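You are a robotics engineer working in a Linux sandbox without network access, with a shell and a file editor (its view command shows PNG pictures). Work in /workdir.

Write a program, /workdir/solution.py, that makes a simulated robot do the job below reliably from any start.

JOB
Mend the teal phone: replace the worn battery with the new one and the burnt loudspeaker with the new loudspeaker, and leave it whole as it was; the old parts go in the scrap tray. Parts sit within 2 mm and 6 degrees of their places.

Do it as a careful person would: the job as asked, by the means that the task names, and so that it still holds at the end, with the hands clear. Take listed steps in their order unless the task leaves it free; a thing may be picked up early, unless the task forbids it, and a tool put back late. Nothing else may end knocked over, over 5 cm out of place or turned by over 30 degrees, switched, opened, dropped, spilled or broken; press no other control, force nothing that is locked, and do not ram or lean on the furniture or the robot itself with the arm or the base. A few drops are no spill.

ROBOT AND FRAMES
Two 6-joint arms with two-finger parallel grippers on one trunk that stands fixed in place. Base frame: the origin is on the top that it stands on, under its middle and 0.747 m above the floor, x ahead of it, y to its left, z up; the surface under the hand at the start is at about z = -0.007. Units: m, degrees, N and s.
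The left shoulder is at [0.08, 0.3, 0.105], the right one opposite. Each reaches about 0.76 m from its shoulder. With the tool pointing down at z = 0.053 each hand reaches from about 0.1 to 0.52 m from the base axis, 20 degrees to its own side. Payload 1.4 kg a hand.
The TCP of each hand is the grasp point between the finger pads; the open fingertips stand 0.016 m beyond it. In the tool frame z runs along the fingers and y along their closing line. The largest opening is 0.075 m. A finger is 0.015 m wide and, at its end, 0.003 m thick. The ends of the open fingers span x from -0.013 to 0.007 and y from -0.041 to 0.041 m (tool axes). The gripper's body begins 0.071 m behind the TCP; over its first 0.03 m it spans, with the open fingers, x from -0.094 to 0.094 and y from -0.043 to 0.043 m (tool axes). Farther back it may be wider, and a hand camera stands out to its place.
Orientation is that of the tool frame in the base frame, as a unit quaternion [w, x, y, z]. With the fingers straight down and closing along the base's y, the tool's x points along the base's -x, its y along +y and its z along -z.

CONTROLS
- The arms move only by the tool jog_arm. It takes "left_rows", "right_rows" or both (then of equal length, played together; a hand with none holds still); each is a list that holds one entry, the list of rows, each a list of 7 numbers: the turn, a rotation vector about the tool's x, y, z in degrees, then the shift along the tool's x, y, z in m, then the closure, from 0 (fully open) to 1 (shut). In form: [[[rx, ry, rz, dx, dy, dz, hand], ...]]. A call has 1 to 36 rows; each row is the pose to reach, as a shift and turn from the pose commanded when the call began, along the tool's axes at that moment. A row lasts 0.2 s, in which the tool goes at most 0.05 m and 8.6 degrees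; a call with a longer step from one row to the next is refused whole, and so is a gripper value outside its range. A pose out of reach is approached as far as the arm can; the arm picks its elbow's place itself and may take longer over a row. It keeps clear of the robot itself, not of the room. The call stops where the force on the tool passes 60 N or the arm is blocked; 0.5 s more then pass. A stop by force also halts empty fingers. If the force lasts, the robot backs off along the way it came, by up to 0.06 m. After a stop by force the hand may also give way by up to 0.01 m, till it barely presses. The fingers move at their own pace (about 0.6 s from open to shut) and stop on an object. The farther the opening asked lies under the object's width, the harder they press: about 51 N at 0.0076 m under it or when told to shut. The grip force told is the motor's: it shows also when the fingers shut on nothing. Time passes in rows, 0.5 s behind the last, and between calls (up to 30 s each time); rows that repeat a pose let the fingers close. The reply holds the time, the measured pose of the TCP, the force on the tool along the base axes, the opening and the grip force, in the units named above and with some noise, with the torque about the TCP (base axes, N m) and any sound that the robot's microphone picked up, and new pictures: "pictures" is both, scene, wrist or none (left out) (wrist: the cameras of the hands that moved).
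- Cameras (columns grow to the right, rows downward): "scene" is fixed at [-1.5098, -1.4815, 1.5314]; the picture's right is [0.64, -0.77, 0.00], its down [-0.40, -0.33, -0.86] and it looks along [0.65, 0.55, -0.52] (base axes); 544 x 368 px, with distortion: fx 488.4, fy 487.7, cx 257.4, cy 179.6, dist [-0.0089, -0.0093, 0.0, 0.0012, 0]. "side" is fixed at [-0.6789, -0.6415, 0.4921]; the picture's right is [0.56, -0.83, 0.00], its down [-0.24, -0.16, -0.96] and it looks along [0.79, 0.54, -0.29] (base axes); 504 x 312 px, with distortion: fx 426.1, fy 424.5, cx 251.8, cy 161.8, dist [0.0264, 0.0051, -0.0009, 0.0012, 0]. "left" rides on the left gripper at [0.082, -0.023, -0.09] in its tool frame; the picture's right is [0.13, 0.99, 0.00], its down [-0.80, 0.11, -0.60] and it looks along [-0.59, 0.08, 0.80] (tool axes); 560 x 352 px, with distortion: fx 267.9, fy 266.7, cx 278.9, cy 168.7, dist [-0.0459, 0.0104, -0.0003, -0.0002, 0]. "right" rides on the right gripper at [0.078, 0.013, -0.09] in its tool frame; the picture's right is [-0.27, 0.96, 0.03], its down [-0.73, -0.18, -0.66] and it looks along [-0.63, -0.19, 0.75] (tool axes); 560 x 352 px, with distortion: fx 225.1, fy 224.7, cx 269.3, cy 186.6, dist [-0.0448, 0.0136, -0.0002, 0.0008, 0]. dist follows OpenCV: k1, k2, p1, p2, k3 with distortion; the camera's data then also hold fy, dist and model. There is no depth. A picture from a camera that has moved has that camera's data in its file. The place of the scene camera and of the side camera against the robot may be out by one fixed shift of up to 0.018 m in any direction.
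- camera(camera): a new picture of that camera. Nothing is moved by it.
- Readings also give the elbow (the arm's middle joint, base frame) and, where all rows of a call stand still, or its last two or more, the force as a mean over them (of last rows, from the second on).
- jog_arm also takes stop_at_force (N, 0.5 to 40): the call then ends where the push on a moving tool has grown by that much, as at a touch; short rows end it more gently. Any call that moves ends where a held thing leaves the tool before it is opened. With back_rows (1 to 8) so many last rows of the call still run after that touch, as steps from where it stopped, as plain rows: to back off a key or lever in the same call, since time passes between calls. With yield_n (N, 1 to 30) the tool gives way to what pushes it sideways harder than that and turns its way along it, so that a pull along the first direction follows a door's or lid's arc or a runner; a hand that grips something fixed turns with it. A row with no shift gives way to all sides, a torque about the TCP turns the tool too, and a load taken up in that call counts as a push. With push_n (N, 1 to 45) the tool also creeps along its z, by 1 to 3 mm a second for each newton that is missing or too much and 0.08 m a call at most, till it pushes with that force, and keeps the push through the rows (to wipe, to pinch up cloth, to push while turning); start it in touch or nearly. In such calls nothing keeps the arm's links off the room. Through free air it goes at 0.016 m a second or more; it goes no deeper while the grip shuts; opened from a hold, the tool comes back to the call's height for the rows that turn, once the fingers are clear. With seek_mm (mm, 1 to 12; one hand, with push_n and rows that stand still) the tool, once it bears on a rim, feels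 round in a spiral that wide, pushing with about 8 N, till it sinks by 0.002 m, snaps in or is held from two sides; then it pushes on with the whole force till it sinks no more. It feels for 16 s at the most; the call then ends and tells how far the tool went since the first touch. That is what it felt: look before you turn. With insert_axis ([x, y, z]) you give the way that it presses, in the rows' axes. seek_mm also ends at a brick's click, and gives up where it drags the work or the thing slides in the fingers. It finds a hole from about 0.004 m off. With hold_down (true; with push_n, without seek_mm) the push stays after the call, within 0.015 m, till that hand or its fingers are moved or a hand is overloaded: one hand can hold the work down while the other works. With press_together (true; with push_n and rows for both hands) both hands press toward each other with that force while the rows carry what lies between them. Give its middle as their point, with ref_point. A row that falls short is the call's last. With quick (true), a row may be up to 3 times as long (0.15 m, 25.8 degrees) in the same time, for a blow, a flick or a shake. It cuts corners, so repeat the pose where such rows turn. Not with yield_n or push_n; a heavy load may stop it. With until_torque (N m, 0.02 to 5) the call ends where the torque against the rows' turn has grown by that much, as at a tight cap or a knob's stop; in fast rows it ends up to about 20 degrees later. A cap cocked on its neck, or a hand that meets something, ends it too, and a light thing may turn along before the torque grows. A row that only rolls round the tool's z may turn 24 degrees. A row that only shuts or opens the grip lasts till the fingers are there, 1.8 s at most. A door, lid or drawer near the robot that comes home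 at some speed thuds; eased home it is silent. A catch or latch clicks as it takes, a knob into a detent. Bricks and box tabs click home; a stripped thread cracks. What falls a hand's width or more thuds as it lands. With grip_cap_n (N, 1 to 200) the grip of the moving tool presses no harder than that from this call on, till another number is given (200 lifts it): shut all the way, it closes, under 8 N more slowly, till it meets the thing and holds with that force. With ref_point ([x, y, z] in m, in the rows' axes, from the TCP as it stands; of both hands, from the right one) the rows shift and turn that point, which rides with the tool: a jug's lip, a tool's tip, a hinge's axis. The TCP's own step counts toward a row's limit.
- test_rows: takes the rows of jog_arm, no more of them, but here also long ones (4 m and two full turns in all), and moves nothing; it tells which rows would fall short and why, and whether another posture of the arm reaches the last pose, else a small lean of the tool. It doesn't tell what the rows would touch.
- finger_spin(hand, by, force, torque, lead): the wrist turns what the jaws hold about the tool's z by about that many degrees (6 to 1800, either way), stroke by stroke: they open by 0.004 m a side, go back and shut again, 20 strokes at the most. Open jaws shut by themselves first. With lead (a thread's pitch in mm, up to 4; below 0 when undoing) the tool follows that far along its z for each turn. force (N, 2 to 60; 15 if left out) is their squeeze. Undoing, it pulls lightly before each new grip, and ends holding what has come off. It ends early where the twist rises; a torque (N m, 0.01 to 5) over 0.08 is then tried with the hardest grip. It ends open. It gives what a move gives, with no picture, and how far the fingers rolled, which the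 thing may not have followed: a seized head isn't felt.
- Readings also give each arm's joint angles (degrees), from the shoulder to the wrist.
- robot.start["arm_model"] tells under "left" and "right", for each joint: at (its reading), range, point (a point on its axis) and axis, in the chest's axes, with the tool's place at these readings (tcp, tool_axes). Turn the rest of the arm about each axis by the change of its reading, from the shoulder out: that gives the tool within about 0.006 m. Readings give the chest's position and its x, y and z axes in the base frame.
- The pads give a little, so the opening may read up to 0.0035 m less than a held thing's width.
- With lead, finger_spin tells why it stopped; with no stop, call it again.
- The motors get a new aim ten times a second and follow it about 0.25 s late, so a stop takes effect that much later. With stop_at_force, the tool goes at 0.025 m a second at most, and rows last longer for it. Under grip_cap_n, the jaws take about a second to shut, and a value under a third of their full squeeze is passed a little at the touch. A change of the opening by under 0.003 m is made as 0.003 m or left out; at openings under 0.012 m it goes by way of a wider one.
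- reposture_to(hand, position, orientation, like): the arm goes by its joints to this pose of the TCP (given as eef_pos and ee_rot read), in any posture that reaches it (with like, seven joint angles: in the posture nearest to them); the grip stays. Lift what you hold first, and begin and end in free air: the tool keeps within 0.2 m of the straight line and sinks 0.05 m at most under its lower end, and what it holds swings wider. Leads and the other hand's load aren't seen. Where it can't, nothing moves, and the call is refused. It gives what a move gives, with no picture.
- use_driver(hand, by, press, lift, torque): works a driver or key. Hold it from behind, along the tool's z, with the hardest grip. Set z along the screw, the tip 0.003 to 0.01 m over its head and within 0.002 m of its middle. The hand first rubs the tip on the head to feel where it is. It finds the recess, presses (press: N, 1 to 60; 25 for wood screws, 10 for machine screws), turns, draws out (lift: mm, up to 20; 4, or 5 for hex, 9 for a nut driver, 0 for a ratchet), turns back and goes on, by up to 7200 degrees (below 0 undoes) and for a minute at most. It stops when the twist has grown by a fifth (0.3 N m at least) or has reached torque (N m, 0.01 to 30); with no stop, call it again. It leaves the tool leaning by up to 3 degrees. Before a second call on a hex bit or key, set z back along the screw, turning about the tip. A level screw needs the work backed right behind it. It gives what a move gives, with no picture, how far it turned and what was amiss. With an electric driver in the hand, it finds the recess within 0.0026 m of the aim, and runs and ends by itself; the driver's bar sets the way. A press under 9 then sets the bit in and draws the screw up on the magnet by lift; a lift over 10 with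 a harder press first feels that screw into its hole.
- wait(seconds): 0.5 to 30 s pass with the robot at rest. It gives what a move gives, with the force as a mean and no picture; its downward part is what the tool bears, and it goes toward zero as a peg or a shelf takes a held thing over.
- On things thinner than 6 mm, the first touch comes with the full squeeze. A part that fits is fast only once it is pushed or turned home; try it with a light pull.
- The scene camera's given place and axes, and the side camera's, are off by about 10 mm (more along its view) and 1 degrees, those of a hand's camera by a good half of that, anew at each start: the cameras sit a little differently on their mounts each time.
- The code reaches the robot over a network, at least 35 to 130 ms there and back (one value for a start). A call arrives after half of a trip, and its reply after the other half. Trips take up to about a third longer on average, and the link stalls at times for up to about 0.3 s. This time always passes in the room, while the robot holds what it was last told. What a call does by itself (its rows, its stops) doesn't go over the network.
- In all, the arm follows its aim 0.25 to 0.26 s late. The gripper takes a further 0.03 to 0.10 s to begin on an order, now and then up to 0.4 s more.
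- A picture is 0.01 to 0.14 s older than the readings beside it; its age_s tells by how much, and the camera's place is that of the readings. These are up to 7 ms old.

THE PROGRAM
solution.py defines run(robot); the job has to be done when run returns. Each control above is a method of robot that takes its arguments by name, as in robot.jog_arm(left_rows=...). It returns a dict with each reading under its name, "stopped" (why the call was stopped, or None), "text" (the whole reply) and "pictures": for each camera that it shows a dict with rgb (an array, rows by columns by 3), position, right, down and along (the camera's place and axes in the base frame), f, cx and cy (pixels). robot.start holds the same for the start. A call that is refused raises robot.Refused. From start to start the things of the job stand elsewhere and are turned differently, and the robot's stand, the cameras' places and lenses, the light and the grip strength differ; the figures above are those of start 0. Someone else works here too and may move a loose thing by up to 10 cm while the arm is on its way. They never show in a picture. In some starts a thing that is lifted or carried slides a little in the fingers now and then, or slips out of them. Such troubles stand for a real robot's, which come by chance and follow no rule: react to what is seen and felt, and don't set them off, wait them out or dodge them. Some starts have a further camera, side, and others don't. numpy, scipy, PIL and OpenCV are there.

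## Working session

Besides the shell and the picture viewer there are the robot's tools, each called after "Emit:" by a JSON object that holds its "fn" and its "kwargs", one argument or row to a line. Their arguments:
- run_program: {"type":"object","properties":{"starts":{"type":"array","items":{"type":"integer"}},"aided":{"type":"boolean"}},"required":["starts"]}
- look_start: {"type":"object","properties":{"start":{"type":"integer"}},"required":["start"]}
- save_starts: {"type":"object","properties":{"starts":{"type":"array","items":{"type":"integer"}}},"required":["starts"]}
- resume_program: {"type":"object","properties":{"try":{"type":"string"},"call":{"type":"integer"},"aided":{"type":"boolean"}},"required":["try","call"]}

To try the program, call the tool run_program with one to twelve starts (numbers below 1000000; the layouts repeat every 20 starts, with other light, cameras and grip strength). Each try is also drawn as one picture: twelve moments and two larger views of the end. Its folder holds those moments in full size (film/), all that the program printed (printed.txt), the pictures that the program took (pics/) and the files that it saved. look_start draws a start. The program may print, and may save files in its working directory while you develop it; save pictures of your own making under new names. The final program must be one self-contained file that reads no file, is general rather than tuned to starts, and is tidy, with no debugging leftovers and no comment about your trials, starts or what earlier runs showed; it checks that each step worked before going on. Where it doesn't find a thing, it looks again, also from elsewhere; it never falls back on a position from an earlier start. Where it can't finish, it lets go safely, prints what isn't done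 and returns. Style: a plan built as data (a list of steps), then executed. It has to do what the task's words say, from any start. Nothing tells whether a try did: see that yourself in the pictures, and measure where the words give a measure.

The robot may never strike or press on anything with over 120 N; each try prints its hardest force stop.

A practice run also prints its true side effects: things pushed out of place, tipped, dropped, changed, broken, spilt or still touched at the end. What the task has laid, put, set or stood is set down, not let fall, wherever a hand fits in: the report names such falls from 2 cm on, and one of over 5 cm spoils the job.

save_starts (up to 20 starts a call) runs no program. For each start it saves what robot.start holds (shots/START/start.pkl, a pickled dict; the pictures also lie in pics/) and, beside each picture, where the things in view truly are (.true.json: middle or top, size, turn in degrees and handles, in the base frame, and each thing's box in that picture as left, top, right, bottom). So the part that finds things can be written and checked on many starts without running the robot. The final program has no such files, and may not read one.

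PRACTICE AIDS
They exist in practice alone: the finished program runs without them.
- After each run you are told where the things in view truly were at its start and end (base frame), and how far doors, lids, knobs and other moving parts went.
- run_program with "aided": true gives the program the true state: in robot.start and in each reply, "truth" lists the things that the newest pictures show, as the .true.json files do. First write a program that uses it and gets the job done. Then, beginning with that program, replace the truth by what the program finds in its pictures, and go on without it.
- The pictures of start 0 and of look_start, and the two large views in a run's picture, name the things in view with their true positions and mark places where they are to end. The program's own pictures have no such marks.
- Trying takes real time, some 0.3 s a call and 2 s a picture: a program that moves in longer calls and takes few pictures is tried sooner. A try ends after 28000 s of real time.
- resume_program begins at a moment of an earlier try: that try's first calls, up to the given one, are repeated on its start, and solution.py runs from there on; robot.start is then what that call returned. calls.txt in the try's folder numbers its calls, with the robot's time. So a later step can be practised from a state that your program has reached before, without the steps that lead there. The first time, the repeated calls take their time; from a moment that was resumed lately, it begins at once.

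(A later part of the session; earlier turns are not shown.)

```bash
cd /workdir && cat src/e_arm.py src/f_world.py
```

```text
# --------------------------------------------------------------------------------------------- arm

FULL_OPENING = 75.2
STIFFNESS = np.array([1.4, 1.4, 1.4, 0.175, 0.175, 0.175])  # N m per degree
FRICTION = np.array([0.4, 1.3, 1.1, 1.2, 0.9, 0.9])  # how far an aim has to lead its joint
SAG = np.array([0.05, 0.3, 0.12, 0, 0.05, 0])  # where a joint rests against its aim
BACKLASH = np.array([0.2, 0, 0, 0, 0, 0])
FLEX = np.array([0, 0.06, 0.07, 0.2, 0.17, 0.09])  # share of the lead that the links give behind the motors
SHAKE = np.array([0.72, 1.8, -1.25, 1.8, 1.2, 1.2])  # swing of the aims that overcomes the friction
BREAKAWAY = np.array([0.45, 2.25, 1.15, 1.3, 1.35, 0.9])  # height of a short pulse that just moves a joint
SCATTER = np.array([0.1, 0.06, 0.08, 0.06, 0.05, 0.05])  # how far a joint strays from where a pulse should take it
RINGING = np.array([1, -1, 1, -1, 1, -1, 0.7, -0.4, 0])


class Arm:
    """Drives one arm by joint aims and keeps its latest readings."""

    def __init__(self, robot, name):
        self.robot, self.name, self.side = robot, name, 1 if name == "left" else -1
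        self.sounds, self.opening, self.links = "", FULL_OPENING, np.zeros(6)
        self.has_touched = False
        self.threshold = {way: BREAKAWAY.copy() for way in (1, -1)}
        self.read(robot.start)
        self.aim = self.angles.copy()

    def read(self, reply):
        """Joint angles, refined by the pose of the tool, which is read more finely."""
        def reading(key):
            return np.array(reply[f"{self.name}_{key}"], float)

        tool = shift(*1000 * reading("eef_pos"))
        tool[:3, :3] = Rotation.from_quat(np.roll(reading("ee_rot"), -1)).as_matrix()
        angles = np.delete(reading("joint angles"), 2)
        hand, J = forward(angles, self.side)
        weighted = J.T * [0.1, 0.1, 0.1, 0.5, 0.5, 0.5]
        self.angles = angles + np.linalg.solve(weighted @ J + np.eye(6), weighted @ pose_error(tool @ TCP_TO_HAND, hand))
        self.links = np.clip(self.links, self.angles - BACKLASH, self.angles + BACKLASH)
        self.gap, self.force = 1000 * reading("finger_gap"), reading("wrist_force")
        self.sounds += str(reply.get("heard") or "")

    @property
    def bent(self):
        return self.links + 0.45 * np.tanh(FLEX * (self.angles - self.aim) / 0.45)

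    def tool(self, angles):
        return forward(angles, self.side)[0] @ inv(TCP_TO_HAND)

    def play(self, aims):
        """Plays joint aims, five a second; tells whether they all ran."""
        for first in range(0, len(aims), 36):
            chunk = aims[first:first + 36]
            steps = [untwist(inv(self.tool(self.aim)) @ self.tool(aim)) for aim in chunk]
            rows = [np.r_[step[3:], step[:3] / 1000, 1 - self.opening / FULL_OPENING].tolist() for step in steps]
            reply = self.robot.jog_arm(**{f"{self.name}_rows": [rows]}, quick=True)
            self.read(reply)
            self.aim = np.array(chunk[-1])
            trace("play", self, reply, rows=len(rows))  # DEV
            if reply["stopped"] or any("out of reach" in key for key in reply):
                self.reset_aim()
                return False
        return True

    def reset_aim(self):
        """Makes the commanded pose a known one again after a call that was cut short."""
        self.aim = np.clip(self.angles - SAG, JOINT_LOW, JOINT_HIGH)
        tool = self.tool(self.aim)
        self.read(self.robot.reposture_to(
            hand=self.name, position=(tool[:3, 3] / 1000).tolist(), like=np.insert(self.aim, 2, 0).tolist(),
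            orientation=np.roll(Rotation.from_matrix(tool[:3, :3]).as_quat(), 1).tolist()))
        trace("reset", self, {})  # DEV

    def open(self, opening):
        self.opening = float(np.clip(opening, 0, FULL_OPENING))
        self.play([self.aim] * 3)

    def relax(self):
        self.play([self.angles - SAG] * 2)

    def follow(self, path):
        """Moves through joint angles, each aim leading its joint by the friction."""
        ways = np.clip(np.diff([self.angles, *path], axis=0) * len(path) / 0.15, -1, 1)
        aims = np.array(path) + ways * (FRICTION + BACKLASH) - SAG
        return self.play([self.angles + 0.8 * ways[0] * FRICTION - SAG, *aims, aims[-1], aims[-1], path[-1] - SAG])

    def shake(self, rest, swing):
        """Frees the joints of their friction by a small vibration that dies away at rest."""
        return self.play(rest - SAG + np.outer(RINGING, swing * SHAKE))

    def settle(self, goal, tolerance):
        """Eases the hand to within a tolerance of its pose at goal, by those joints that add the least scatter."""
        J = forward(goal, self.side)[1] / np.array(tolerance)[:, None]

        def outlook(used):
            step = np.linalg.lstsq(J * used, J @ error, rcond=None)[0] * used
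            scatter = (J * J).sum(0) @ (used * SCATTER ** 2 + (0.1 * step) ** 2)
            return norm(J @ (error - step)) ** 2 + scatter * min(1, attempt / 3), used, step

        for attempt in range(8):
            error = goal - self.bent
            print("      settle", f2(J @ error * tolerance), "|", f2(error))  # DEV
            if abs(J @ error).max() < 1:
                return
            choices = product((0, 1) if abs(error[0]) > 1.25 * BACKLASH[0] else (0,), *[(0, 1)] * 5)
            self.tap(min(map(outlook, list(choices)[1:]))[2])

    def tap(self, step):
        """Inches joints on by short pulses; learns from the outcome what it takes to break each one free."""
        ways, start = np.sign(step) * (abs(step) > 0.03), self.angles
        step = ways ** 2 * (self.links + step + ways * BACKLASH - start)
        peak = step + np.where(ways > 0, self.threshold[1], self.threshold[-1]) * ways
        self.play([start - SAG + lead for lead in (peak, step) * 3])
        LOG[-1].update(used=ways != 0, step=step, peak=peak, got=self.angles - start)  # DEV
        for way, threshold in self.threshold.items():
            short = (start + step - self.angles) * way * (ways == way)
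            threshold[:] = np.clip(threshold + np.clip(short / (1 + abs(step)), -0.2, 0.2), 0.5 * BREAKAWAY, 1.5 * BREAKAWAY)


# ------------------------------------------------------------------------------------------- world

PLAY = np.array([0.22, 0.1, 0.1, 0.2, 0.2, 0.15])
FIT_NOISE = [0.05, 0.05, 0.1, 0.15, 0.15, 0.05, 0.3]
GOOD_SCORE = 0.42
CELL = 4
MAT, DARK, BRIGHT, RED = range(4)


class Bench:
    """A map of what the bench shows from above: bare mat, dark things, bright things and the red tray."""

    def __init__(self, z):
        self.points = bench_points(CELL, z)
        self.votes = np.zeros(self.points.shape[:2] + (4,), np.float32)

    def kinds(self, view, camera, before):
        image, shown = view.colours_at(apply(inv(camera), self.points), before)
        mat = norm(image / (norm(image, axis=2, keepdims=True) + 1) - view.mat / norm(view.mat), axis=2) < 0.13
        red = image[..., 0] > 1.8 * image[..., 1:].max(2)
        bright = image.mean(2) > 0.65 * np.percentile(view.image.mean(2), 99)
        return np.eye(4)[np.select([mat, red, bright], [MAT, RED, BRIGHT], DARK)] * shown[..., None]

    def add(self, view, camera, before):
        distance = norm(self.points - camera[:3, 3], axis=2, keepdims=True)
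        self.votes += self.kinds(view, camera, before) * (distance < 620) * (300 / distance) ** 4

    def share(self, kind):
        return self.votes[..., kind] / (self.votes.sum(2) + 1e-6)

    def at(self, grid, points):
        return nearest(grid, (points[..., :2] - self.points[0, 0, :2]) / CELL)

    def peaks(self, grid, count):
        grid, found = np.float32(grid), []
        for _ in range(count):
            column, row = cv2.minMaxLoc(grid)[3]
            found.append(self.points[row, column, :2].astype(float))
            cv2.circle(grid, (column, row), 80 // CELL, -1, -1)
        return found


def depth_in(mask):
    """How far each cell of the map lies inside a mask."""
    return CELL * cv2.distanceTransform(np.uint8(mask), cv2.DIST_L2, 5)


class World:
    """What is known of the things and the hands, kept up by the hand cameras."""

    def __init__(self, robot):
        self.robot, self.belief = robot, Belief()
        self.arms = [Arm(robot, "left"), Arm(robot, "right")]
        self.seated = ["worn battery", "burnt speaker", "upper cover", "lower cover", "shell"]
        self.loose, self.held, self.last_angles = set(), {}, {arm.name: arm.angles for arm in self.arms}
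        self.belief.define("scale", lambda _: np.zeros(1), [2.6])
        self.belief.define("table", lambda _: np.array([-6.0]), [5])
        self.bench, self.tray = Bench(self.table + 10), None
        for arm in self.arms:
            picture = robot.start["pictures"][arm.name]
            camera = shift(*1000 * np.array(picture["position"]))
            camera[:3, :3] = Rotation.from_matrix(np.c_[picture["right"], picture["down"], picture["along"]]).as_matrix()
            self.belief.define(arm.name + " mount", lambda _: inv(forward(arm.angles, arm.side)[0]) @ camera,
                               [4, 4, 6, 0.4, 0.4, 0.4])
            self.belief.define(arm.name + " offset", lambda _: np.zeros(6), [1.2, 1.5, 2, 3, 2.5, 2.5])
            self.belief.define(arm.name + " play", lambda _: np.zeros(6), PLAY)

    @property
    def size(self):
        return 1 + self.belief.values["scale"][0] / 100

    @property
    def table(self):
        return self.belief.values["table"][0]

    def offset(self, arm, values=None):
        values = values or self.belief.values
        return values[arm.name + " offset"] + values[arm.name + " play"]

    def hand(self, arm, values=None):
        return forward(arm.bent + self.offset(arm, values), arm.side)[0]

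    def camera(self, arm, values=None):
        return self.hand(arm, values) @ (values or self.belief.values)[arm.name + " mount"]

    def seat(self, part, values=None):
        values = values or self.belief.values
        return values["phone"] @ shift(*apply(zoom(values["scale"][0]), SEATS[part]))

    def pose(self, thing, values=None):
        values = values or self.belief.values
        if thing in self.seated:
            return self.seat(thing, values)
        for arm in self.arms:
            if self.held.get(arm.name) == thing:
                return self.hand(arm, values) @ values[thing]
        return values[thing]

    def along_hand(self, part, sigma):
        """An uncertainty along the axes of a hand, in the axes of the part that it holds."""
        return (np.reshape(sigma, (2, 3)) @ abs(self.belief.values[part][:3, :3])).ravel()

    def attach(self, arm, part):
        """Notes that the fingers have shut on a part, which sets it square between them."""
        def hold(values):
            x, _, z, _, pitch, _ = untwist(inv(self.hand(arm, values)) @ self.pose(part, values) @ inv(square))
            return twist([x, 0, z, 0, pitch, 0]) @ square

        square = turn("z", 90 * round(heading(inv(self.hand(arm)) @ self.pose(part)) / 90))
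        self.belief.define(part, hold, np.zeros(6))
        self.belief.loosen(part, self.along_hand(part, [0.7, 0.2, 0.4, 0.7, 1.5, 0.5]))
        self.seated = [other for other in self.seated if other != part]
        self.loose.discard(part)
        self.held[arm.name] = part

    def detach(self, arm):
        """Notes that a hand's part now lies loose about where it was held."""
        part = self.held[arm.name]
        self.belief.define(part, lambda values: self.pose(part, values), [1, 1, 1, 1.5, 1.5, 1.5])
        self.loose.add(self.held.pop(arm.name))

    def faces(self, thing):
        if thing != "phone":
            return drawing(thing)
        parts = sorted(self.seated, key=lambda part: SEATS[part][2])
        return drawing("holder") + drawing("frame") + [
            face for part in parts for face in placed(drawing(part), shift(*SEATS[part]))]

    def picture(self, arm):
        """Takes a picture; the arm's play is known the less the farther it has moved since the last one."""
        kept = np.exp(-(abs(arm.angles - self.last_angles[arm.name]).max() + 3) / 40)
        self.belief.define(arm.name + " play", lambda values: kept * values[arm.name + " play"],
                           PLAY * np.sqrt(1 - kept ** 2))
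        self.last_angles[arm.name] = arm.angles
        reply = self.robot.camera(camera=arm.name)
        trace("picture", arm, reply, world=self)  # DEV
        return View(reply["pictures"][arm.name])

    def layers(self, arm, thing):
        """The faces behind a thing and before it, in camera axes."""
        to_camera, scale = inv(self.camera(arm)), zoom(self.belief.values["scale"][0])
        things = {thing, "phone", self.held.get(arm.name, thing), *self.loose}
        order = sorted(things, key=lambda name: self.pose(name)[2, 3] - 15 * (name == "phone"))
        drawn = [placed(self.faces(name), to_camera @ self.pose(name) @ scale) for name in order]
        drawn.append(placed(finger_faces(arm.gap), to_camera @ self.hand(arm)))
        return sum(drawn[:order.index(thing)], []), sum(drawn[order.index(thing) + 1:], [])

    def in_hand(self, arm):
        """The faces of the fingers and of what they hold, in camera axes."""
        values, part = self.belief.values, self.held.get(arm.name)
        faces = placed(drawing(part), values[part] @ zoom(values["scale"][0])) if part else []
        return placed(faces + finger_faces(arm.gap), inv(values[arm.name + " mount"]))

    def see_fingers(self, arm, view):
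        def seen(values):
            return np.r_[untwist(mount @ inv(values[arm.name + " mount"])), 0]

        mount, noise = self.belief.values[arm.name + " mount"], [0.2, 0.1, 0.2, 0.1, 0.1, 0.1, 0.01]
        found = fit(view, [], finger_faces(arm.gap), [], inv(mount), 0, self.belief.spread(seen, noise))
        trace("fit", arm, None, thing="fingers", fit=found)  # DEV
        if found.score > GOOD_SCORE:
            self.belief.update(seen, noise, found.change, found.covariance)
        return found.score > GOOD_SCORE

    def match(self, arm, view, thing):
        """Fits a thing's drawing to the picture and takes the outcome in; gives the score."""
        def seen(values):
            return np.r_[untwist(inv(self.camera(arm, values) @ pose) @ self.pose(thing, values)), values["scale"] - scale]

        pose, scale = inv(self.camera(arm)) @ self.pose(thing), self.belief.values["scale"][0]
        behind, before = self.layers(arm, thing)
        found = fit(view, behind, self.faces(thing), before, pose, scale, self.belief.spread(seen, FIT_NOISE))
        trace("fit", arm, None, thing=thing, fit=found)  # DEV
        self.belief.update(seen, FIT_NOISE, found.change, found.covariance)
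        return found.score * min(1, found.share / (0.03 if thing == "phone" else 0.35 if thing in self.held.values() else 0.55))

    def best_match(self, arm, view, thing, guesses, enough=1.0):
        """Matches a thing after each guess (a change of the belief) and keeps the best outcome if it is good."""
        start, best, best_score = self.belief, self.belief, GOOD_SCORE
        for guess in guesses:
            self.belief = deepcopy(start)
            guess()
            score = self.match(arm, view, thing)
            if score > best_score + 0.01:
                best, best_score = self.belief, score
            if score > enough:
                break
        self.belief = best
        return best is not start

    def spot(self, arm, view, thing, heights, allowed):
        """Looks for a thing anywhere in a picture, with its top near one of the heights over the bench."""
        def suppose(place):
            def level(values):
                camera = self.camera(arm, values)
                ray, z = camera[:3, :3] @ seen[:3, 3], values["table"][0] + height * (1 + values["scale"][0] / 100)
                return flat(*camera[:3, 3] + ray * (z - camera[2, 3]) / ray[2], heading(camera @ seen))

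            seen, height = inv(self.camera(arm)) @ place, place[2, 3] - self.table
            return lambda: self.belief.define(thing, level, [8, 8, 0.4, 0.2, 0.2, 7] if thing == "phone" else [5, 5, 7, 2, 2, 7])

        name = "shell" if thing == "phone" else thing
        places = [place @ turn("z", yaw) for height in heights for place in
                  likely_places(view, self.camera(arm), name, self.table + height, self.in_hand(arm), allowed)
                  for yaw in (0, 180)]
        return self.best_match(arm, view, thing, [suppose(place) for place in places])

    def see(self, arm, view, thing):
        """Follows a thing in a picture; where it matches badly, the thing or the arm may have shifted."""
        def loosened(amount):
            if thing == "phone":
                return lambda: self.belief.loosen(arm.name + " play", amount * PLAY)
            sigma = [1, 1, 0.3, 0.2, 0.2, 1] if thing in self.loose else self.along_hand(thing, [1, 0.1, 0.3, 0.2, 1.5, 0.3])
            return lambda: self.belief.loosen(thing, amount * np.array(sigma))

        return self.best_match(arm, view, thing, [loosened(0.2), loosened(4)], enough=0.55)

    def look(self, arm, *things):
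        view = self.picture(arm)
        return all([self.see(arm, view, thing) for thing in things])
```

```bash
cd /workdir && cat src/g_motion.py src/h_search.py
```

```text
# ------------------------------------------------------------------------------------------ motion

WRIST = np.array([44, 0, 183])
CARRY_HEIGHT = 58
PARKED = 45
ROUGH = np.array([1.0, 1.0, 1.2, 1.2, 1.2, 1.0])
EXACT = np.array([0.3, 0.3, 0.5, 0.8, 0.8, 0.3])


class Setback(Exception):
    """Something has not gone as it should."""


def require(condition, complaint):
    if not condition:
        raise Setback(complaint)


def within_limits(q):
    return bool(np.all((q > JOINT_LOW) & (q < JOINT_HIGH)))


def angles_for(world, arm, pose):
    """The joint readings at which the hand is at a pose."""
    return inverse(pose, arm.side) - world.offset(arm)


def reach(arm, xy):
    return norm(np.asarray(xy)[:2] - (60, 300 * arm.side))


def raised(world, pose):
    return shift(z=max(0, world.table + CARRY_HEIGHT - pose[2, 3])) @ pose


def drawn_back(world, xy):
    """A place, or the nearest one that lies no farther out than the phone, behind which tall things stand."""
    if "phone" not in world.belief.values:
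        return xy
    phone = world.pose("phone")
    outward = phone[:2, 0] * np.sign(phone[0, 0])
    return xy - outward * max(0, (xy - phone[:2, 3]) @ outward - 50)


def line(arm, start, end, pace):
    """Joint angles that take the wrist along a straight line, pace millimetres a row."""
    a, b = forward(start, arm.side)[0], forward(end, arm.side)[0]
    rows, path = int(max(norm(b[:3, 3] - a[:3, 3]) / pace, abs(end - start).max() / 8) + 0.99), []
    for t in np.arange(1, rows + 1) / max(rows, 1):
        q = start + t * (end - start)
        T = forward(q, arm.side)[0]
        straight = inverse(shift(*apply(a + t * (b - a), WRIST) - apply(T, WRIST)) @ T, arm.side, q)
        path.append(np.clip(q if np.isnan(straight).any() else straight, JOINT_LOW, JOINT_HIGH))
    return path


def check_hold(world, arm):
    part = world.held.get(arm.name)
    if part and arm.gap < GRIPS[part].width * world.size - 5:
        world.detach(arm)
        raise Setback(f"the {part} slipped out of the fingers")


def move(world, arm, *poses, pace=30):
    """Goes to the last pose by way of those before it that the arm reaches."""
    path, stations = [arm.angles], [angles_for(world, arm, pose) for pose in poses]
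    require(not np.isnan(stations[-1]).any(), "a place is out of reach")
    for q in stations:
        path += [] if np.isnan(q).any() else line(arm, path[-1], q, pace)
    if len(path) > 1:
        arm.follow(path[1:])
    check_hold(world, arm)
    require(abs(arm.angles - path[-1]).max() < 6, f"the {arm.name} arm was stopped on its way")


def travel(world, arm, pose):
    """Goes up and across to a pose in free air."""
    start, end = raised(world, world.hand(arm)), raised(world, pose)
    detour = [shift(*drawn_back(world, T[:2, 3]) - T[:2, 3]) @ T for T in (start, end)]
    move(world, arm, start, *detour * int(norm(end[:2, 3] - start[:2, 3]) > 90), end)


def post(arm, bearing):
    """A high pose near the shoulder, turned outward by bearing."""
    return shift(60, 300 * arm.side) @ turn("z", bearing * arm.side) @ shift(170, 0, 135)


def park(world, arm):
    if norm(world.hand(arm)[:3, 3] - post(arm, PARKED)[:3, 3]) > 40:
        travel(world, arm, post(arm, PARKED))


def bring_over(world, arm, pose):
    """Brings one hand over a pose, with the other one out of its way."""
    park(world, world.arms[arm is world.arms[0]])
    travel(world, arm, pose)


def lookout(world, arm, xy, height=100):
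    """A pose from which the camera sees a place on the bench, or as near to one as the arm gets."""
    bearing = np.degrees(np.arctan2(xy[1] - 300 * arm.side, xy[0] - 60))
    for short in range(0, 600, 20):
        distance = max(reach(arm, xy) - short - 15, 170)
        pose = flat(60, 300 * arm.side, world.table + height, bearing) @ flat(distance, 0, 0, -0.3 * bearing)
        pose = pose @ turn("y", -min(short / 3, 24))
        if within_limits(angles_for(world, arm, pose)):
            return pose
    return post(arm, 0)


def align(world, arm, goal, things, tolerance):
    """Looks and corrects in turn till the hand is at goal(), a pose that goes with the things in view."""
    for _ in range(6):
        angles = angles_for(world, arm, goal())
        require(abs(angles - arm.angles).max() < 15, "a place is out of reach")
        arm.settle(angles, tolerance)
        check_hold(world, arm)
        require(world.look(arm, *things), f"lost sight of the {things[-1]}")
        print("      ALIGN", f2(pose_error(goal(), world.hand(arm))))  # DEV
        if np.all(abs(pose_error(goal(), world.hand(arm))) < 1.5 * tolerance):
            return


def push(world, arm, way, forces):
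    """Presses (way -1) or pulls (way 1) straight along the vertical with each force in turn; gives the travel."""
    start = arm.angles
    J = forward(start + world.offset(arm), arm.side)[1]
    step, per_newton = np.linalg.solve(J, [0, 0, way, 0, 0, 0]), way * np.degrees(J[2]) / 1000 / STIFFNESS
    arm.sounds = ""
    for force in forces:
        arm.shake(start + 4 * step + force * per_newton, 1 if way > 0 else 0.7)
        print("      PUSH", way * force, f2(J @ (arm.angles - start)), arm.sounds)  # DEV
        yield way * J[2] @ (arm.angles - start)


def feel(world, arm, goal, things):
    """Learns where the fingertips end, seen from their camera, by touching the surface at goal()."""
    align(world, arm, lambda: shift(z=3) @ goal(), things, ROUGH)
    list(push(world, arm, -1, (3, 7)))
    arm.relax()
    require(world.look(arm, *things), f"lost sight of the {things[0]}")
    print("      FELT", f2(pose_error(goal(), world.hand(arm))), world.size)  # DEV
    world.belief.loosen(arm.name + " mount", [0.1, 0.3, 1, 0, 0, 0])
    world.belief.update(lambda values: goal(values)[2:3, 3] - world.hand(arm, values)[2, 3], [0.1], 0)
    arm.has_touched = True


# ------------------------------------------------------------------------------------------ search


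def nearer_arm(world, xy):
    return min(world.arms, key=lambda arm: reach(arm, xy))


def look_at(world, xy):
    """Has the nearer hand take a picture of a place on the bench."""
    arm = nearer_arm(world, xy)
    if arm.name not in world.held:
        arm.opening = FULL_OPENING
    bring_over(world, arm, lookout(world, arm, xy))
    return arm, world.picture(arm)


def chart(world, arm, bearings):
    """Swings a hand round its shoulder and enters what it sees in the map of the bench."""
    for bearing in bearings:
        travel(world, arm, post(arm, bearing))
        view = world.picture(arm)
        world.bench.add(view, world.camera(arm), world.in_hand(arm))
    return view


def survey(world):
    """Learns where the cameras sit against the fingers and roughly maps the bench."""
    for arm in world.arms:
        seen = []
        for arm.opening, bearings in ((FULL_OPENING, [0]), (50, [-65, -35]), (25, [PARKED])):
            seen.append(world.see_fingers(arm, chart(world, arm, bearings)))
        require(any(seen), f"the {arm.name} camera doesn't show its fingers")


def find_phone(world):
    x, y = world.bench.points[..., 0], world.bench.points[..., 1]
    likely = blur(world.bench.share(DARK) - world.bench.share(BRIGHT), 30 / CELL) * (abs(x - 320) < 150) * (abs(y) < 250)
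    for xy in world.bench.peaks(likely, 4):
        for _ in range(2):
            found = world.spot(*look_at(world, xy), "phone", [HEIGHT["phone"]], lambda p: norm(p[..., :2] - xy, axis=-1) < 100)
            if not found:
                break
            xy = world.pose("phone")[:2, 3]
        else:
            return
    raise Setback("the phone is nowhere to be seen")


def calibrate(world):
    """Learns the errors of both arms from views of the phone, then maps the bench anew."""
    xy = world.pose("phone")[:2, 3]
    world.bench = Bench(world.table + 10)
    for arm in sorted(world.arms, key=lambda arm: reach(arm, xy)):
        arm.opening, seen = FULL_OPENING, []
        for height, swing in ((110, 0), (80, 25), (65, -25)):
            pose = lookout(world, arm, xy, height) @ turn("z", swing * arm.side)
            if within_limits(angles_for(world, arm, pose)):
                bring_over(world, arm, pose)
                seen.append(world.look(arm, "phone"))
        require(any(seen), f"the {arm.name} camera doesn't show the phone")
        chart(world, arm, [-65, -35, -5, 20, PARKED])


def chart_tray(world, bench):
    """Takes the tray's pose from a map, if the whole tray shows in it."""
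    red = cv2.morphologyEx(np.uint8(bench.share(RED) > 0.5), cv2.MORPH_OPEN, np.ones((4, 4)))
    if red.sum() * CELL ** 2 < 2000:
        world.tray = None
        return False
    cells = bench.points[red > 0][:, :2]
    middle = bench.peaks(blur(np.float32(red), 50 / CELL), 1)[0]
    middle, sides, yaw = cv2.minAreaRect(cells[norm(cells - middle, axis=1) < 150])
    world.tray = flat(*middle, world.table + 4, yaw + 90 * (sides[1] > sides[0]))
    print("      TRAY", f1(middle), f1(sides), yaw)  # DEV
    return 135 < max(sides) < 205 and 100 < min(sides) < 160


def see_tray(world, arm, view):
    bench = Bench(world.table + 22)
    bench.add(view, world.camera(arm), world.in_hand(arm))
    return chart_tray(world, bench)


def find_tray(world):
    if world.tray is None:
        chart_tray(world, world.bench)
    for xy in SWEEP:
        if see_tray(world, *look_at(world, drawn_back(world, xy if world.tray is None else world.tray[:2, 3]))):
            return
    raise Setback("the scrap tray is nowhere to be seen")


SWEEP = np.array([(x, y) for y in (330, 170, 10, -150, -310) for x in (220, 370)], float)


def haunts(world, part):
    """The places to look for a part, the likeliest first."""
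    if part in world.belief.values:
        xy = world.pose(part)[:2, 3]
        yield from [xy] + [drawn_back(world, xy + step) for step in ((-60, 0), (0, 70), (0, -70))]
    yield from [world.pose(other)[:2, 3] for other in sorted(world.loose) if other.startswith("new")]
    bright = world.bench.share(BRIGHT)
    islands = blur(bright, 25 / CELL) - 1.5 * blur(1 - world.bench.share(MAT), 70 / CELL)
    yield from [drawn_back(world, xy) for xy in world.bench.peaks(islands, 2) + list(SWEEP)]


def find(world, part):
    """Looks for a loose part, from one place after another."""
    def allowed(points):
        taken = [norm(points[..., :2] - world.pose(other)[:2, 3], axis=-1) < 15 for other in world.loose - {part}]
        return (world.bench.at(cluttered, points) < 70) & (norm(points[..., :2] - xy, axis=-1) < 170) & ~np.any(taken, 0)

    cluttered = depth_in(world.bench.share(BRIGHT) > 0.3)
    for xy in list(haunts(world, part)):
        if world.spot(*look_at(world, xy), part, [16.5 if part.startswith("new") else 9], allowed):
            world.loose.add(part)
            return
    raise Setback(f"the {part} is nowhere to be seen")
```

```bash
cd /workdir && cat src/i_skills.py dev/lib.py dev/ed.py dev/g.sh solution.py
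```

```text
# ---------------------------------------------------------------------------------------- handling

# The hand's turn against the part, the width between the fingers, how deep they go, the room beside each of them,
# and how high over its seat the part comes to rest before it is pressed home.
Grip = namedtuple("Grip", "yaw width depth room proud")
GRIPS = {"shell": Grip(0, 61.65, 5, 6, 1.6),
         "upper cover": Grip(0, 56, 3.2, 5, 1.5), "lower cover": Grip(0, 56, 3.2, 5, 1.5),
         "worn battery": Grip(0, 50, 2.4, 3.5, 1.3), "new battery": Grip(0, 50, 2.4, 5, 1.3),
         "burnt speaker": Grip(90, 13.6, 2.3, 2.2, 1.3), "new speaker": Grip(90, 13.6, 2.2, 2.2, 1.3)}
PAD_GIVE = 0.85
Route = namedtuple("Route", "arm hold goal")


def holds(part):
    """Poses of a hand on a part, in the part's axes; a leaning hand reaches farther."""
    grip = GRIPS[part]
    for pitch, yaw in product((0, 6, 12, 18, 24), (grip.yaw, grip.yaw + 180)):
        yield flat(0, 0, -grip.depth, yaw) @ shift(pitch / 8 - 6) @ turn("y", -pitch) @ shift(7)


def radius(part):
    return np.hypot(*SLABS[part][MAIN[part]][2:4]) / 2


def strain(world, arm, pose):
    """How awkward a hand pose is; infinite where the arm can't get to it from above."""
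    if not 170 < reach(arm, pose[:, 3]) < 560:
        return np.inf
    angles = [angles_for(world, arm, T) for T in (pose, raised(world, pose))]
    if not all(map(within_limits, angles)):
        return np.inf
    return ((angles[1][2] - 100) / 50) ** 2 + (angles[1][3] / 84) ** 12 + (angles[1][5] / 95) ** 4


def best_route(world, part, start, goals):
    """The easiest way to take a part from start to one of the goals (pose and cost) in one hold, or None."""
    options = [(arm, hold) for arm in world.arms for hold in holds(part)]
    if start is None:
        options = [(arm, inv(world.belief.values[part])) for arm in world.arms if world.held.get(arm.name) == part]
    best, least = None, np.inf
    for arm, hold in options:
        taking = 0 if start is None else strain(world, arm, start @ hold) + lean(hold) / 8
        for goal, cost in goals:
            if taking + cost < least:
                cost += taking + strain(world, arm, goal @ hold)
                if cost < least:
                    best, least = Route(arm, hold, goal), cost
    return best


def clearance(world, part):
    """For each cell of the map, how far it is from anything but bare mat and the part."""
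    room = depth_in(cv2.medianBlur(np.uint8(world.bench.share(MAT) > 0.5), 5))
    for other in (world.loose - {part}) | {"phone"}:
        x, y = abs(apply(inv(world.pose(other)), world.bench.points)[..., :2].T)
        length, width = SLABS["holder"][0][2:4] if other == "phone" else SLABS[other][MAIN[other]][2:4]
        room = np.minimum(room, np.hypot(np.maximum(x - length / 2, 0), np.maximum(y - width / 2, 0)).T)
    return room


def free_places(world, part):
    """Poses on bare mat for a part, each with a cost, the best first."""
    points, room = world.bench.points[::6, ::6], clearance(world, part)[::6, ::6]
    spare, places = room - max(radius(part), 38), []
    for (x, y, _), left in zip(points[spare > 5], spare[spare > 5]):
        if x > 140 and norm(drawn_back(world, np.array([x + 50, y])) - (x + 50, y)) < 1:
            cost = max(0, 40 - left) / 12 + norm((x, y) - world.pose("phone")[:2, 3]) / 400 + max(0, 1 - abs(y) / 150)
            places += [(flat(x, y, world.table + HEIGHT[part], yaw), cost) for yaw in range(0, 360, 45)]
    return sorted(places, key=lambda place: place[1])


def tray_places(world, part):
    """Poses in the scrap tray, at the end that has the more room."""
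    def room(xyz):
        return min([norm(world.pose(other)[:3, 3] - xyz) for other in world.loose - {part}] + [60])

    ends = apply(world.tray, [(way * (45 - radius(part) / 2), 0, HEIGHT[part]) for way in (1, -1)])
    return [(flat(*xyz, yaw), (60 - room(xyz)) / 5) for xyz in ends for yaw in range(0, 360, 30)]


def seat_places(world, part):
    return [(world.seat(part), 0)]


def take(world, part, route):
    """Grips a part, pulls it out of the phone if it sits there, and lifts it."""
    def over(height):
        return lambda values=None: shift(z=height) @ world.pose(part, values) @ route.hold

    arm, grip, seated = route.arm, GRIPS[part], part in world.seated
    guide = ["phone" if seated else part]
    arm.opening = min(grip.width * world.size + 2 * grip.room + 10, FULL_OPENING)
    bring_over(world, arm, over(0)())
    require(world.look(arm, *guide), f"the {guide[0]} isn't where it was")
    if not arm.has_touched and grip.width > 30:
        arm.opening = grip.width - 20
        move(world, arm, over(grip.depth + 10)(), pace=12)
        world.look(arm, *guide)
        feel(world, arm, over(grip.depth), guide)
        move(world, arm, over(grip.depth + 6)(), pace=6)
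    arm.opening = min(grip.width * world.size + 2 * grip.room, FULL_OPENING)
    move(world, arm, over(grip.depth + 9)(), pace=12)
    require(world.look(arm, *guide), f"the {guide[0]} isn't where it was")
    align(world, arm, over(grip.depth + 2.5), guide, ROUGH)
    align(world, arm, over(0), guide, ROUGH * [1, 1, 0.3, 1, 1, 1])
    arm.open(0)
    expected = grip.width * world.size - PAD_GIVE
    print("      GAP", part, arm.gap, expected, world.size)  # DEV
    require(abs(arm.gap - expected) < 1.5 + 0.03 * expected, f"the fingers missed the {part}")
    if part == "shell":
        world.belief.update(lambda values: grip.width * (1 + values["scale"] / 100) - PAD_GIVE, [0.25], arm.gap)
    world.look(arm, *guide)
    too_deep = pose_error(over(0)(), world.hand(arm))[2]
    print("      GRIPPED", f2(pose_error(over(0)(), world.hand(arm))), world.size)  # DEV
    require(abs(too_deep) < 0.4 + 0.25 * grip.depth, f"the fingers sit badly on the {part}")
    world.attach(arm, part)
    if seated:
        free = any(rise > 7 or "pop" in arm.sounds for rise in push(world, arm, 1, range(1, 23, 2)))
        if not free or arm.gap < expected - 4 and "pop" not in arm.sounds:
            world.seated.append(world.held.pop(arm.name))
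            raise Setback(f"the {part} didn't come off")
    move(world, arm, shift(z=3) @ raised(world, world.hand(arm)), pace=12)
    world.look(arm, part)


def let_go(world, arm):
    """Opens the fingers a little and lifts the hand clear."""
    part = world.held.get(arm.name)
    arm.relax()
    if part:
        world.detach(arm)
    if arm.opening == 0:
        arm.open(arm.gap + 2 * (GRIPS[part].room if part else 2.5))
    move(world, arm, raised(world, world.hand(arm)), pace=8)


def fetch(world, part, places):
    """Takes a part in a hold that reaches one of its places; where none does, it changes hold on the bench."""
    for _ in range(5):
        start = None if part in world.held.values() else world.pose(part)
        goals = places(world, part)
        route = best_route(world, part, start, goals)
        if route and start is None:
            return route
        if route:
            take(world, part, route)
            continue
        route = stopover(world, part, start, goals)
        if start is not None:
            take(world, part, route)
        lay_on_bench(world, part, route)
    raise Setback(f"no hold takes the {part} to its place")


def stopover(world, part, start, goals):
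    """A route to a free place from which a part can go on to its goals, or else to the place nearest to them."""
    def onward(pose):
        return min([strain(world, arm, pose @ hold) + cost for arm, hold, cost in last_holds] + [np.inf])

    last_holds = [(arm, hold, lean(hold) / 8 + min(strain(world, arm, goal @ hold) for goal, _ in goals[:24]))
                  for arm in world.arms for hold in holds(part)]
    last_holds = sorted(last_holds, key=lambda option: option[2])[:2]
    places = [(pose, cost + min(onward(pose), 20 + abs(pose_error(goals[0][0], pose)).sum() / 30))
              for pose, cost in free_places(world, part)[:900]]
    route = best_route(world, part, start, sorted(places, key=lambda place: place[1]))
    require(route, f"the {part} is out of reach")
    return route


def set_down(world, part, route):
    arm = route.arm
    resting = route.goal @ inv(world.belief.values[part])
    move(world, arm, shift(z=9) @ resting, pace=12)
    move(world, arm, shift(z=-6) @ resting, pace=3)
    print("      LAID", f2(pose_error(route.goal, world.pose(part))))  # DEV
    let_go(world, arm)
    return world.look(arm, part)


def lay_on_bench(world, part, route):
    arm = route.arm
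    bring_over(world, arm, route.goal @ inv(world.belief.values[part]))
    kinds = world.bench.kinds(view := world.picture(arm), world.camera(arm), world.in_hand(arm))
    below = kinds[norm(world.bench.points[..., :2] - route.goal[:2, 3], axis=2) < max(radius(part), 38)].sum(0)
    print("      BELOW", below)  # DEV
    if below[MAT] < 0.75 * below.sum():
        world.bench.add(view, world.camera(arm), world.in_hand(arm))
        raise Setback(f"something lies where the {part} was to go")
    world.see(arm, view, part)
    require(set_down(world, part, route), f"the {part} doesn't lie where it was set down")


def set_aside(world, part):
    if part not in world.loose or clearance(world, part).max() < 0:
        lay_on_bench(world, part, fetch(world, part, free_places))


def scrap(world, part):
    route = fetch(world, part, tray_places)
    for _ in range(4):
        bring_over(world, route.arm, shift(z=70) @ route.goal @ route.hold)
        if not see_tray(world, route.arm, world.picture(route.arm)):
            find_tray(world)
        route = fetch(world, part, tray_places)
        if abs(pose_error(route.goal, world.pose(part))[[0, 1, 5]]).max() < 12:
            set_down(world, part, route)
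            return
    raise Setback("the scrap tray doesn't stay in sight")


def install(world, part):
    def over(height):
        return lambda: shift(z=height) @ world.seat(part) @ inv(world.belief.values[part])

    arm, proud, things = fetch(world, part, seat_places).arm, GRIPS[part].proud, ["phone", part]
    bring_over(world, arm, over(0)())
    for _ in range(4):
        require(world.look(arm, *things), f"lost sight of the phone or the {part}")
        align(world, arm, over(proud + 6), things, ROUGH)
        align(world, arm, over(proud + 1.5), things, EXACT)
        print("      BEFORE", f2(untwist(inv(world.seat(part)) @ world.pose(part))))  # DEV
        for _ in push(world, arm, -1, (1, 4, 8, 12, 16, 20, 25, 30)):
            world.look(arm, *things)  # DEV
            print("      AT", f2(untwist(inv(world.seat(part)) @ world.pose(part))))  # DEV
            if "snap" in arm.sounds:
                arm.play([arm.angles - SAG] * 2)  # DEV
                world.look(arm, *things)  # DEV
                print("      HOME", part, f2(untwist(inv(world.seat(part)) @ world.pose(part))))  # DEV
                let_go(world, arm)
                world.loose.remove(part)
                world.seated.append(part)
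                return
        move(world, arm, over(proud + 7)(), pace=4)
    raise Setback(f"the {part} doesn't snap in")
import glob,pickle,sys,time,copy,os
for f in sorted(glob.glob('/workdir/src/[a-z]_*.py')): exec(compile(open(f).read(),f,'exec'))
np.set_printoptions(suppress=True,linewidth=200,precision=2)
f2=lambda a:' '.join('%6.2f'%x for x in a)
f1=lambda a:' '.join('%.1f'%x for x in a)
LOG=[];CALLS=[0];QUIET=[False];WORLD=[None]
def snapshot(w):
    d={k:v for k,v in w.__dict__.items() if k not in('robot','arms')}
    return pickle.dumps((d,[{k:v for k,v in a.__dict__.items() if k!='robot'} for a in w.arms]))
def restore(s,robot=None):
    d,arms=pickle.loads(s);w=World.__new__(World);w.__dict__.update(d);w.robot=robot;w.arms=[]
    for a in arms: x=Arm.__new__(Arm);x.__dict__.update(a);x.robot=robot;w.arms.append(x)
    return w
def trace(kind,arm,reply,**k):
    if kind=='fit':
        r=k['fit']
        if not QUIET[0]: print('      fit %-13s'%k['thing'],f2(r.change),'score %.2f share %.2f'%(r.score,r.share))
        return
    CALLS[0]+=1;e=dict(kind=kind,call=CALLS[0],arm=arm.name,q=arm.angles.copy(),aim=arm.aim.copy(),gap=float(arm.gap),o=reply)
    if kind=='picture':
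        WORLD[0]=k['world'];e['world']=snapshot(k['world']);print('   #%d picture %s'%(CALLS[0],arm.name))
    else:
        extra={k:v for k,v in reply.items() if not k.startswith(('left_','right_','chest','time','text','truth','pict')) and 'allow' not in k and v is not None}
        print('   #%d %s %s n%d t%.0f'%(CALLS[0],kind,arm.name[0],k.get('rows',0),reply.get('time_s',0)),'p',f1(forward(arm.angles,arm.side)[0][:3,3]),'| dq',f1(arm.angles-arm.aim),'| F',f1(arm.force),'| gap %.1f'%arm.gap,extra or '')
    LOG.append(e)
def dump():
    if WORLD[0]: LOG.append(dict(kind='end',call=CALLS[0],world=snapshot(WORLD[0])))
    pickle.dump(LOG,open('log.pkl','wb'))
def load(run): return pickle.load(open((glob.glob(f'/workdir/runs/{run}/log.pkl')+glob.glob(f'/workdir/runs/{run}_*/log.pkl'))[0],'rb'))
def shots(run):
    for e in load(run):
        if e['kind']=='picture':
            w=restore(e['world']);yield e,w,[a for a in w.arms if a.name==e['arm']][0],View(e['o']['pictures'][e['arm']])
def overlay(view,sc=3,both=True):
    sk,off,sure,res=view.last;(x,y),(h,w)=sk.corner,sk.image.shape[:2]
    up=lambda im:cv2.resize((255*(np.clip(im[...,::-1],0,255)/255.)**.65).astype(np.uint8),None,fx=sc,fy=sc,interpolation=cv2.INTER_CUBIC)
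    im=up(view.image[y:y+h,x:x+w])
    for p,s,r in zip(sk.uv-sk.corner,sure/sk.weights,res):
        cv2.circle(im,tuple(np.round(((p+.5)*sc-.5)*16).astype(int)),18,(0,255,0) if s>.2 and abs(r)<.4 else (0,0,255) if s>.2 else (255,0,255),-1,cv2.LINE_AA,4)
    return np.hstack([im[::-1,::-1],up(sk.recoloured())[::-1,::-1]]) if both else im[::-1,::-1]
def tile(ims,cols,out='/workdir/pics/m.png'):
    rows=[]
    for i in range(0,len(ims),cols):
        r=ims[i:i+cols];H=max(a.shape[0] for a in r);rows.append(np.hstack([np.pad(a,((0,H-a.shape[0]),(0,2),(0,0))) for a in r]))
    W=max(a.shape[1] for a in rows);cv2.imwrite(out,np.vstack([np.pad(a,((0,2),(0,W-a.shape[1]),(0,0))) for a in rows]))
def logged(main):
    def run(robot):
        import contextlib,traceback
        with open('trace.txt','w') as f, contextlib.redirect_stdout(f):
            try: main(robot)
            except BaseException: traceback.print_exc(file=f)
            finally: dump()
    return run
def orthoimg(v,A,s,hx,hy,k,z=0,before=[]):
    X,Y=np.meshgrid(np.arange(hx,-hx,-1/k),np.arange(hy,-hy,-1/k),indexing='ij')
    return v.colours_at(apply(A,np.stack([X,Y,0*X+z],-1)*s),before)
def gridded(im,hx,hy,k,step=5,gam=.75):
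    im=np.ascontiguousarray(np.uint8(255*(np.clip(im[...,::-1],0,255)/255)**gam))
    for x in range(-int(hx//step)*step,int(hx)+1,step): r=int((hx-x)*k);cv2.line(im,(0,r),(8,r),(0,255,255));cv2.putText(im,str(x),(9,r+4),0,.35,(0,255,255))
    for y in range(-int(hy//step)*step,int(hy)+1,step): c=int((hy-y)*k);cv2.line(im,(c,0),(c,8),(0,255,255));cv2.putText(im,str(y),(c-8,19),0,.35,(0,255,255))
    return im
def resume(run,call,robot):
    e=[e for e in load(run) if e['call']==call and 'world' in e][-1];CALLS[0]=call;WORLD[0]=restore(e['world'],robot);return WORLD[0]
def state(w): print('STATE',{k:f1(untwist(w.pose(k))) for k in w.loose|({'phone'}&set(w.belief.values))},'scale %.3f table %.1f'%(w.size,w.table),[f1(w.belief.values[n+' offset']) for n in('left','right')])
def steps(w,S):
    WORLD[0]=w
    for f,*a in S:
        print('STEP',f.__name__,a,'call',CALLS[0],'cpu %.0f'%time.process_time());LOG.append(dict(kind='step',call=CALLS[0],world=snapshot(w)))
        f(w,*a);state(w)
def tracked(run):
    import re
    T={};c=None
    for l in open(f'/workdir/runs/{run}/trace.txt'):
        if m:=re.match(r' *#(\d+) picture',l): c=int(m[1]);T[c]=[]
        if m:=re.match(r' *fit ([a-z ]+?) +-?\d',l): T[c].append(m[1])
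    for e,w,a,v in shots(run):
        t=T.get(e['call'],[])
        if t and len(t)<6 and 'fingers' not in t and all(x in w.belief.values for x in t): yield e,w,a,v,list(dict.fromkeys(t))
def sub(f,*pairs):
    f='/workdir/src/'+[x for x in __import__('os').listdir('/workdir/src') if x.startswith(f+'_')][0];s=open(f).read()
    for a,b in zip(pairs[::2],pairs[1::2]):
        assert s.count(a)==1,(s.count(a),a);s=s.replace(a,b)
    open(f,'w').write(s)
def func(f,name,new):
    import re
    f='/workdir/src/'+[x for x in __import__('os').listdir('/workdir/src') if x.startswith(f+'_')][0];s=open(f).read()
    m=re.search(r'^( *)def %s\(.*\n(?:\n*\1 .*\n)+'%name,s,re.M);assert m,name
    a,b=s[:m.start()],s[m.end():]
    if not new: a=a.rstrip('\n')+'\n'
    open(f,'w').write(a+new+b)
#!/bin/bash
# g.sh run pattern
for d in /workdir/runs/$1*; do echo "== $(basename $d)"; grep -E "$2|Setback|Error" $d/trace.txt | sed 's/^ *//; s/  */ /g' | cut -c1-${3:-170}; done
import sys;sys.path.insert(0,'/workdir/dev')
from lib import *
STEPS=[(survey,),(find_phone,),(calibrate,),(find_tray,),(find,'new battery'),(find,'new speaker'),
 (set_aside,'shell'),(set_aside,'upper cover'),(set_aside,'lower cover'),(scrap,'worn battery'),(scrap,'burnt speaker'),
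 (install,'new battery'),(install,'new speaker'),(install,'upper cover'),(install,'lower cover'),(install,'shell')]
@logged
def run(robot): steps(World(robot),STEPS)
```

```bash
cd /workdir && cat dev/v.py dev/o.py dev/h.py dev/sc.py dev/mos.py dev/mos2.py; ls runs | tail -8; ls runs/026*|head -30
```

```text
# v.py cols scale run:call,call,... [crop=x0,y0,x1,y1]
from lib import *
cols,sc=int(sys.argv[1]),float(sys.argv[2]);ims=[];crop=None
for a in sys.argv[3:]:
    if a.startswith('crop='): crop=list(map(int,a[5:].split(',')));continue
    run,cs=a.split(':');P=[e for e in load(run) if e['kind']=='picture']
    for c in map(int,cs.split(',')):
        e=min(P,key=lambda e:abs(e['call']-c));im=e['o']['pictures'][e['arm']]['rgb'][::-1,::-1,::-1]
        if crop: im=im[crop[1]:crop[3],crop[0]:crop[2]]
        im=cv2.resize((255*(im/255.)**.75).astype(np.uint8),None,fx=sc,fy=sc,interpolation=cv2.INTER_CUBIC if sc>=1 else cv2.INTER_AREA)
        cv2.putText(im,f"{run} #{e['call']} {e['arm'][0]}",(3,14),0,0.45,(0,255,255),1);ims.append(im)
tile(ims,cols)
# o.py cols scale run:call:thing,thing ...   overlays of fits
from lib import *
ims=[]
for a in sys.argv[3:]:
    run,cs,things=a.split(':');P=[e for e in load(run) if e['kind']=='picture']
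    for c in map(int,cs.split(',')):
        e=min(P,key=lambda e:abs(e['call']-c));w=restore(e['world']);arm=[a for a in w.arms if a.name==e['arm']][0];v=View(e['o']['pictures'][e['arm']])
        for t in things.split(','):
            t=[k for k in['phone',*SEATS] if t==k or t==''.join(x[0] for x in k.split())][0]
            print(run,e['call'],end='');w.match(arm,v,t);im=overlay(v,1);im=overlay(v,min(float(sys.argv[2]),900/im.shape[1],600/im.shape[0]));im=np.ascontiguousarray(im)
            cv2.putText(im,f"{run} #{e['call']} {t}",(3,12),0,.4,(0,255,255));ims.append(im)
tile(ims,int(sys.argv[1]))
from lib import *
QUIET[0]=True;run,c0,c1=sys.argv[1],int(sys.argv[2]),int(sys.argv[3])
for e,w,a,v,ts in tracked(run):
    if c0<=e['call']<=c1:
        s=[w.match(a,v,t) for t in ts];p=w.held.get(a.name)
        print(e['call'],a.name[0],f2(s),'hand',f2(untwist(inv(w.pose(ts[0]))@w.hand(a))[:3]),'| in hand',f2(untwist(w.belief.values[p]@turn('z',-90*round(heading(w.belief.values[p])/90)))) if p else '')
from lib import *
from multiprocessing import Pool
QUIET[0]=True;cv2.setNumThreads(1)
def job(run):
    R=[];rng=np.random.default_rng(0)
    for i,(e,w,a,v,ts) in enumerate(tracked(run)):
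        for t in ts:
            if t=='phone' and i%3: continue
            b=w.belief;kind=t+('/h' if t in w.held.values() else '')
            for wrong in(0,1):
                w.belief=copy.deepcopy(b)
                if wrong:
                    an=rng.uniform(0,6.3);d=rng.uniform(12,50);w.belief.values[t]=w.belief.values[t]@flat(d*np.cos(an),d*np.sin(an),0,rng.choice([0,0,30,180]));w.belief.loosen(t,[3,3,1,1,1,3])
                w.match(a,v,t);sk,off,sure,res=v.last;s=[]
                for m in(0,1): MIX[0]=m;s.append(sk.agreement((off-res)[None,:,None]*sk.normals,1.)[0])
                MIX[0]=.5;s.append((sure*(abs(res)<.6)).sum()/(sk.weights.sum()+1))
                if not wrong: P=w.pose(t)
                elif norm(pose_error(P,w.pose(t)))<4 or sk.share<(.03 if t=='phone' else .35): continue
                R.append((kind,wrong,*s,run,e['call']))
            w.belief=b
    return R
R=sum(Pool(2).map(job,[os.path.basename(d) for a in sys.argv[1:] for d in glob.glob(f'/workdir/runs/{a}*')]),[]);pickle.dump(R,open('/tmp/sc.pkl','wb'))
for k in sorted({r[0] for r in R}):
    A=np.array([r[2:5] for r in R if r[0]==k and not r[1]]);B=np.array([r[2:5] for r in R if r[0]==k and r[1]]+[(0,0,0)])
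    f=lambda X:np.c_[X,X[:,:2].mean(1),X.mean(1)]
    print('%-16s%3d true min'%(k,len(A)),f(A).min(0),'med',np.median(f(A),0),'| %3d wrong max'%len(B),f(B).max(0))
# mos.py runs...  -> /tmp/mos.pkl : fitted views of each thing
from lib import *
from multiprocessing import Pool
QUIET[0]=True;cv2.setNumThreads(1)
def job(run):
    R=[]
    for e,w,a,v,ts in tracked(run):
        for t in ts:
            s=w.match(a,v,t);be,bf=w.layers(a,t)
            R.append(dict(run=run,call=e['call'],arm=a.name,thing=t,score=s,pic=e['o']['pictures'][a.name],A=inv(w.camera(a))@w.pose(t),size=w.size,seated=tuple(w.seated),before=bf,behind=be,held=w.held.get(a.name)))
    return R
R=sum(Pool(2).map(job,[os.path.basename(d) for a in sys.argv[1:] for d in glob.glob(f'/workdir/runs/{a}*')]),[]);pickle.dump(R,open('/tmp/mos.pkl','wb'))
from lib import *
R=pickle.load(open('/tmp/mos.pkl','rb'))
def mosaic(sel,hx,hy,k,z=0,c=(0,0),step=5):
    S=W=0
    for r in R:
        if sel(r) and r['score']>.4:
            v=View(r['pic']);im,ok=orthoimg(v,r['A']@shift(c[0]*r['size'],c[1]*r['size']),r['size'],hx,hy,k,z,r['before']);w=ok[...,None]*(v.focal[0]/r['A'][2,3])**4;S=S+im*w;W=W+w
    if np.isscalar(W): return np.zeros((9,9,3),np.uint8)
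    im=np.float32(S/(W+1e-9));im=im+1.2*(im-blur(im,.6*k));return gridded(im,hx,hy,k,step)
if __name__=='__main__':
    ims=[]
    for run in sys.argv[1:]:
        for t,hx,hy,k in(('upper cover',23,31,9),('lower cover',14,31,9),('new speaker',10,14,14),('new battery',35,28,6)):
            ims.append(mosaic(lambda r:r['run']==run and r['thing']==t,hx,hy,k))
    tile(ims,4)
022_start13
023_start0
023_start13
024_start0
025_start0
026_start0
026_start1
026_start13
runs/026_start0:
calls.txt
film
film.png
log.pkl
pics
printed.txt
solution.py
trace.txt

runs/026_start1:
calls.txt
film
film.png
log.pkl
pics
printed.txt
solution.py
trace.txt

runs/026_start13:
calls.txt
film
film.png
log.pkl
pics
printed.txt
solution.py
trace.txt
```

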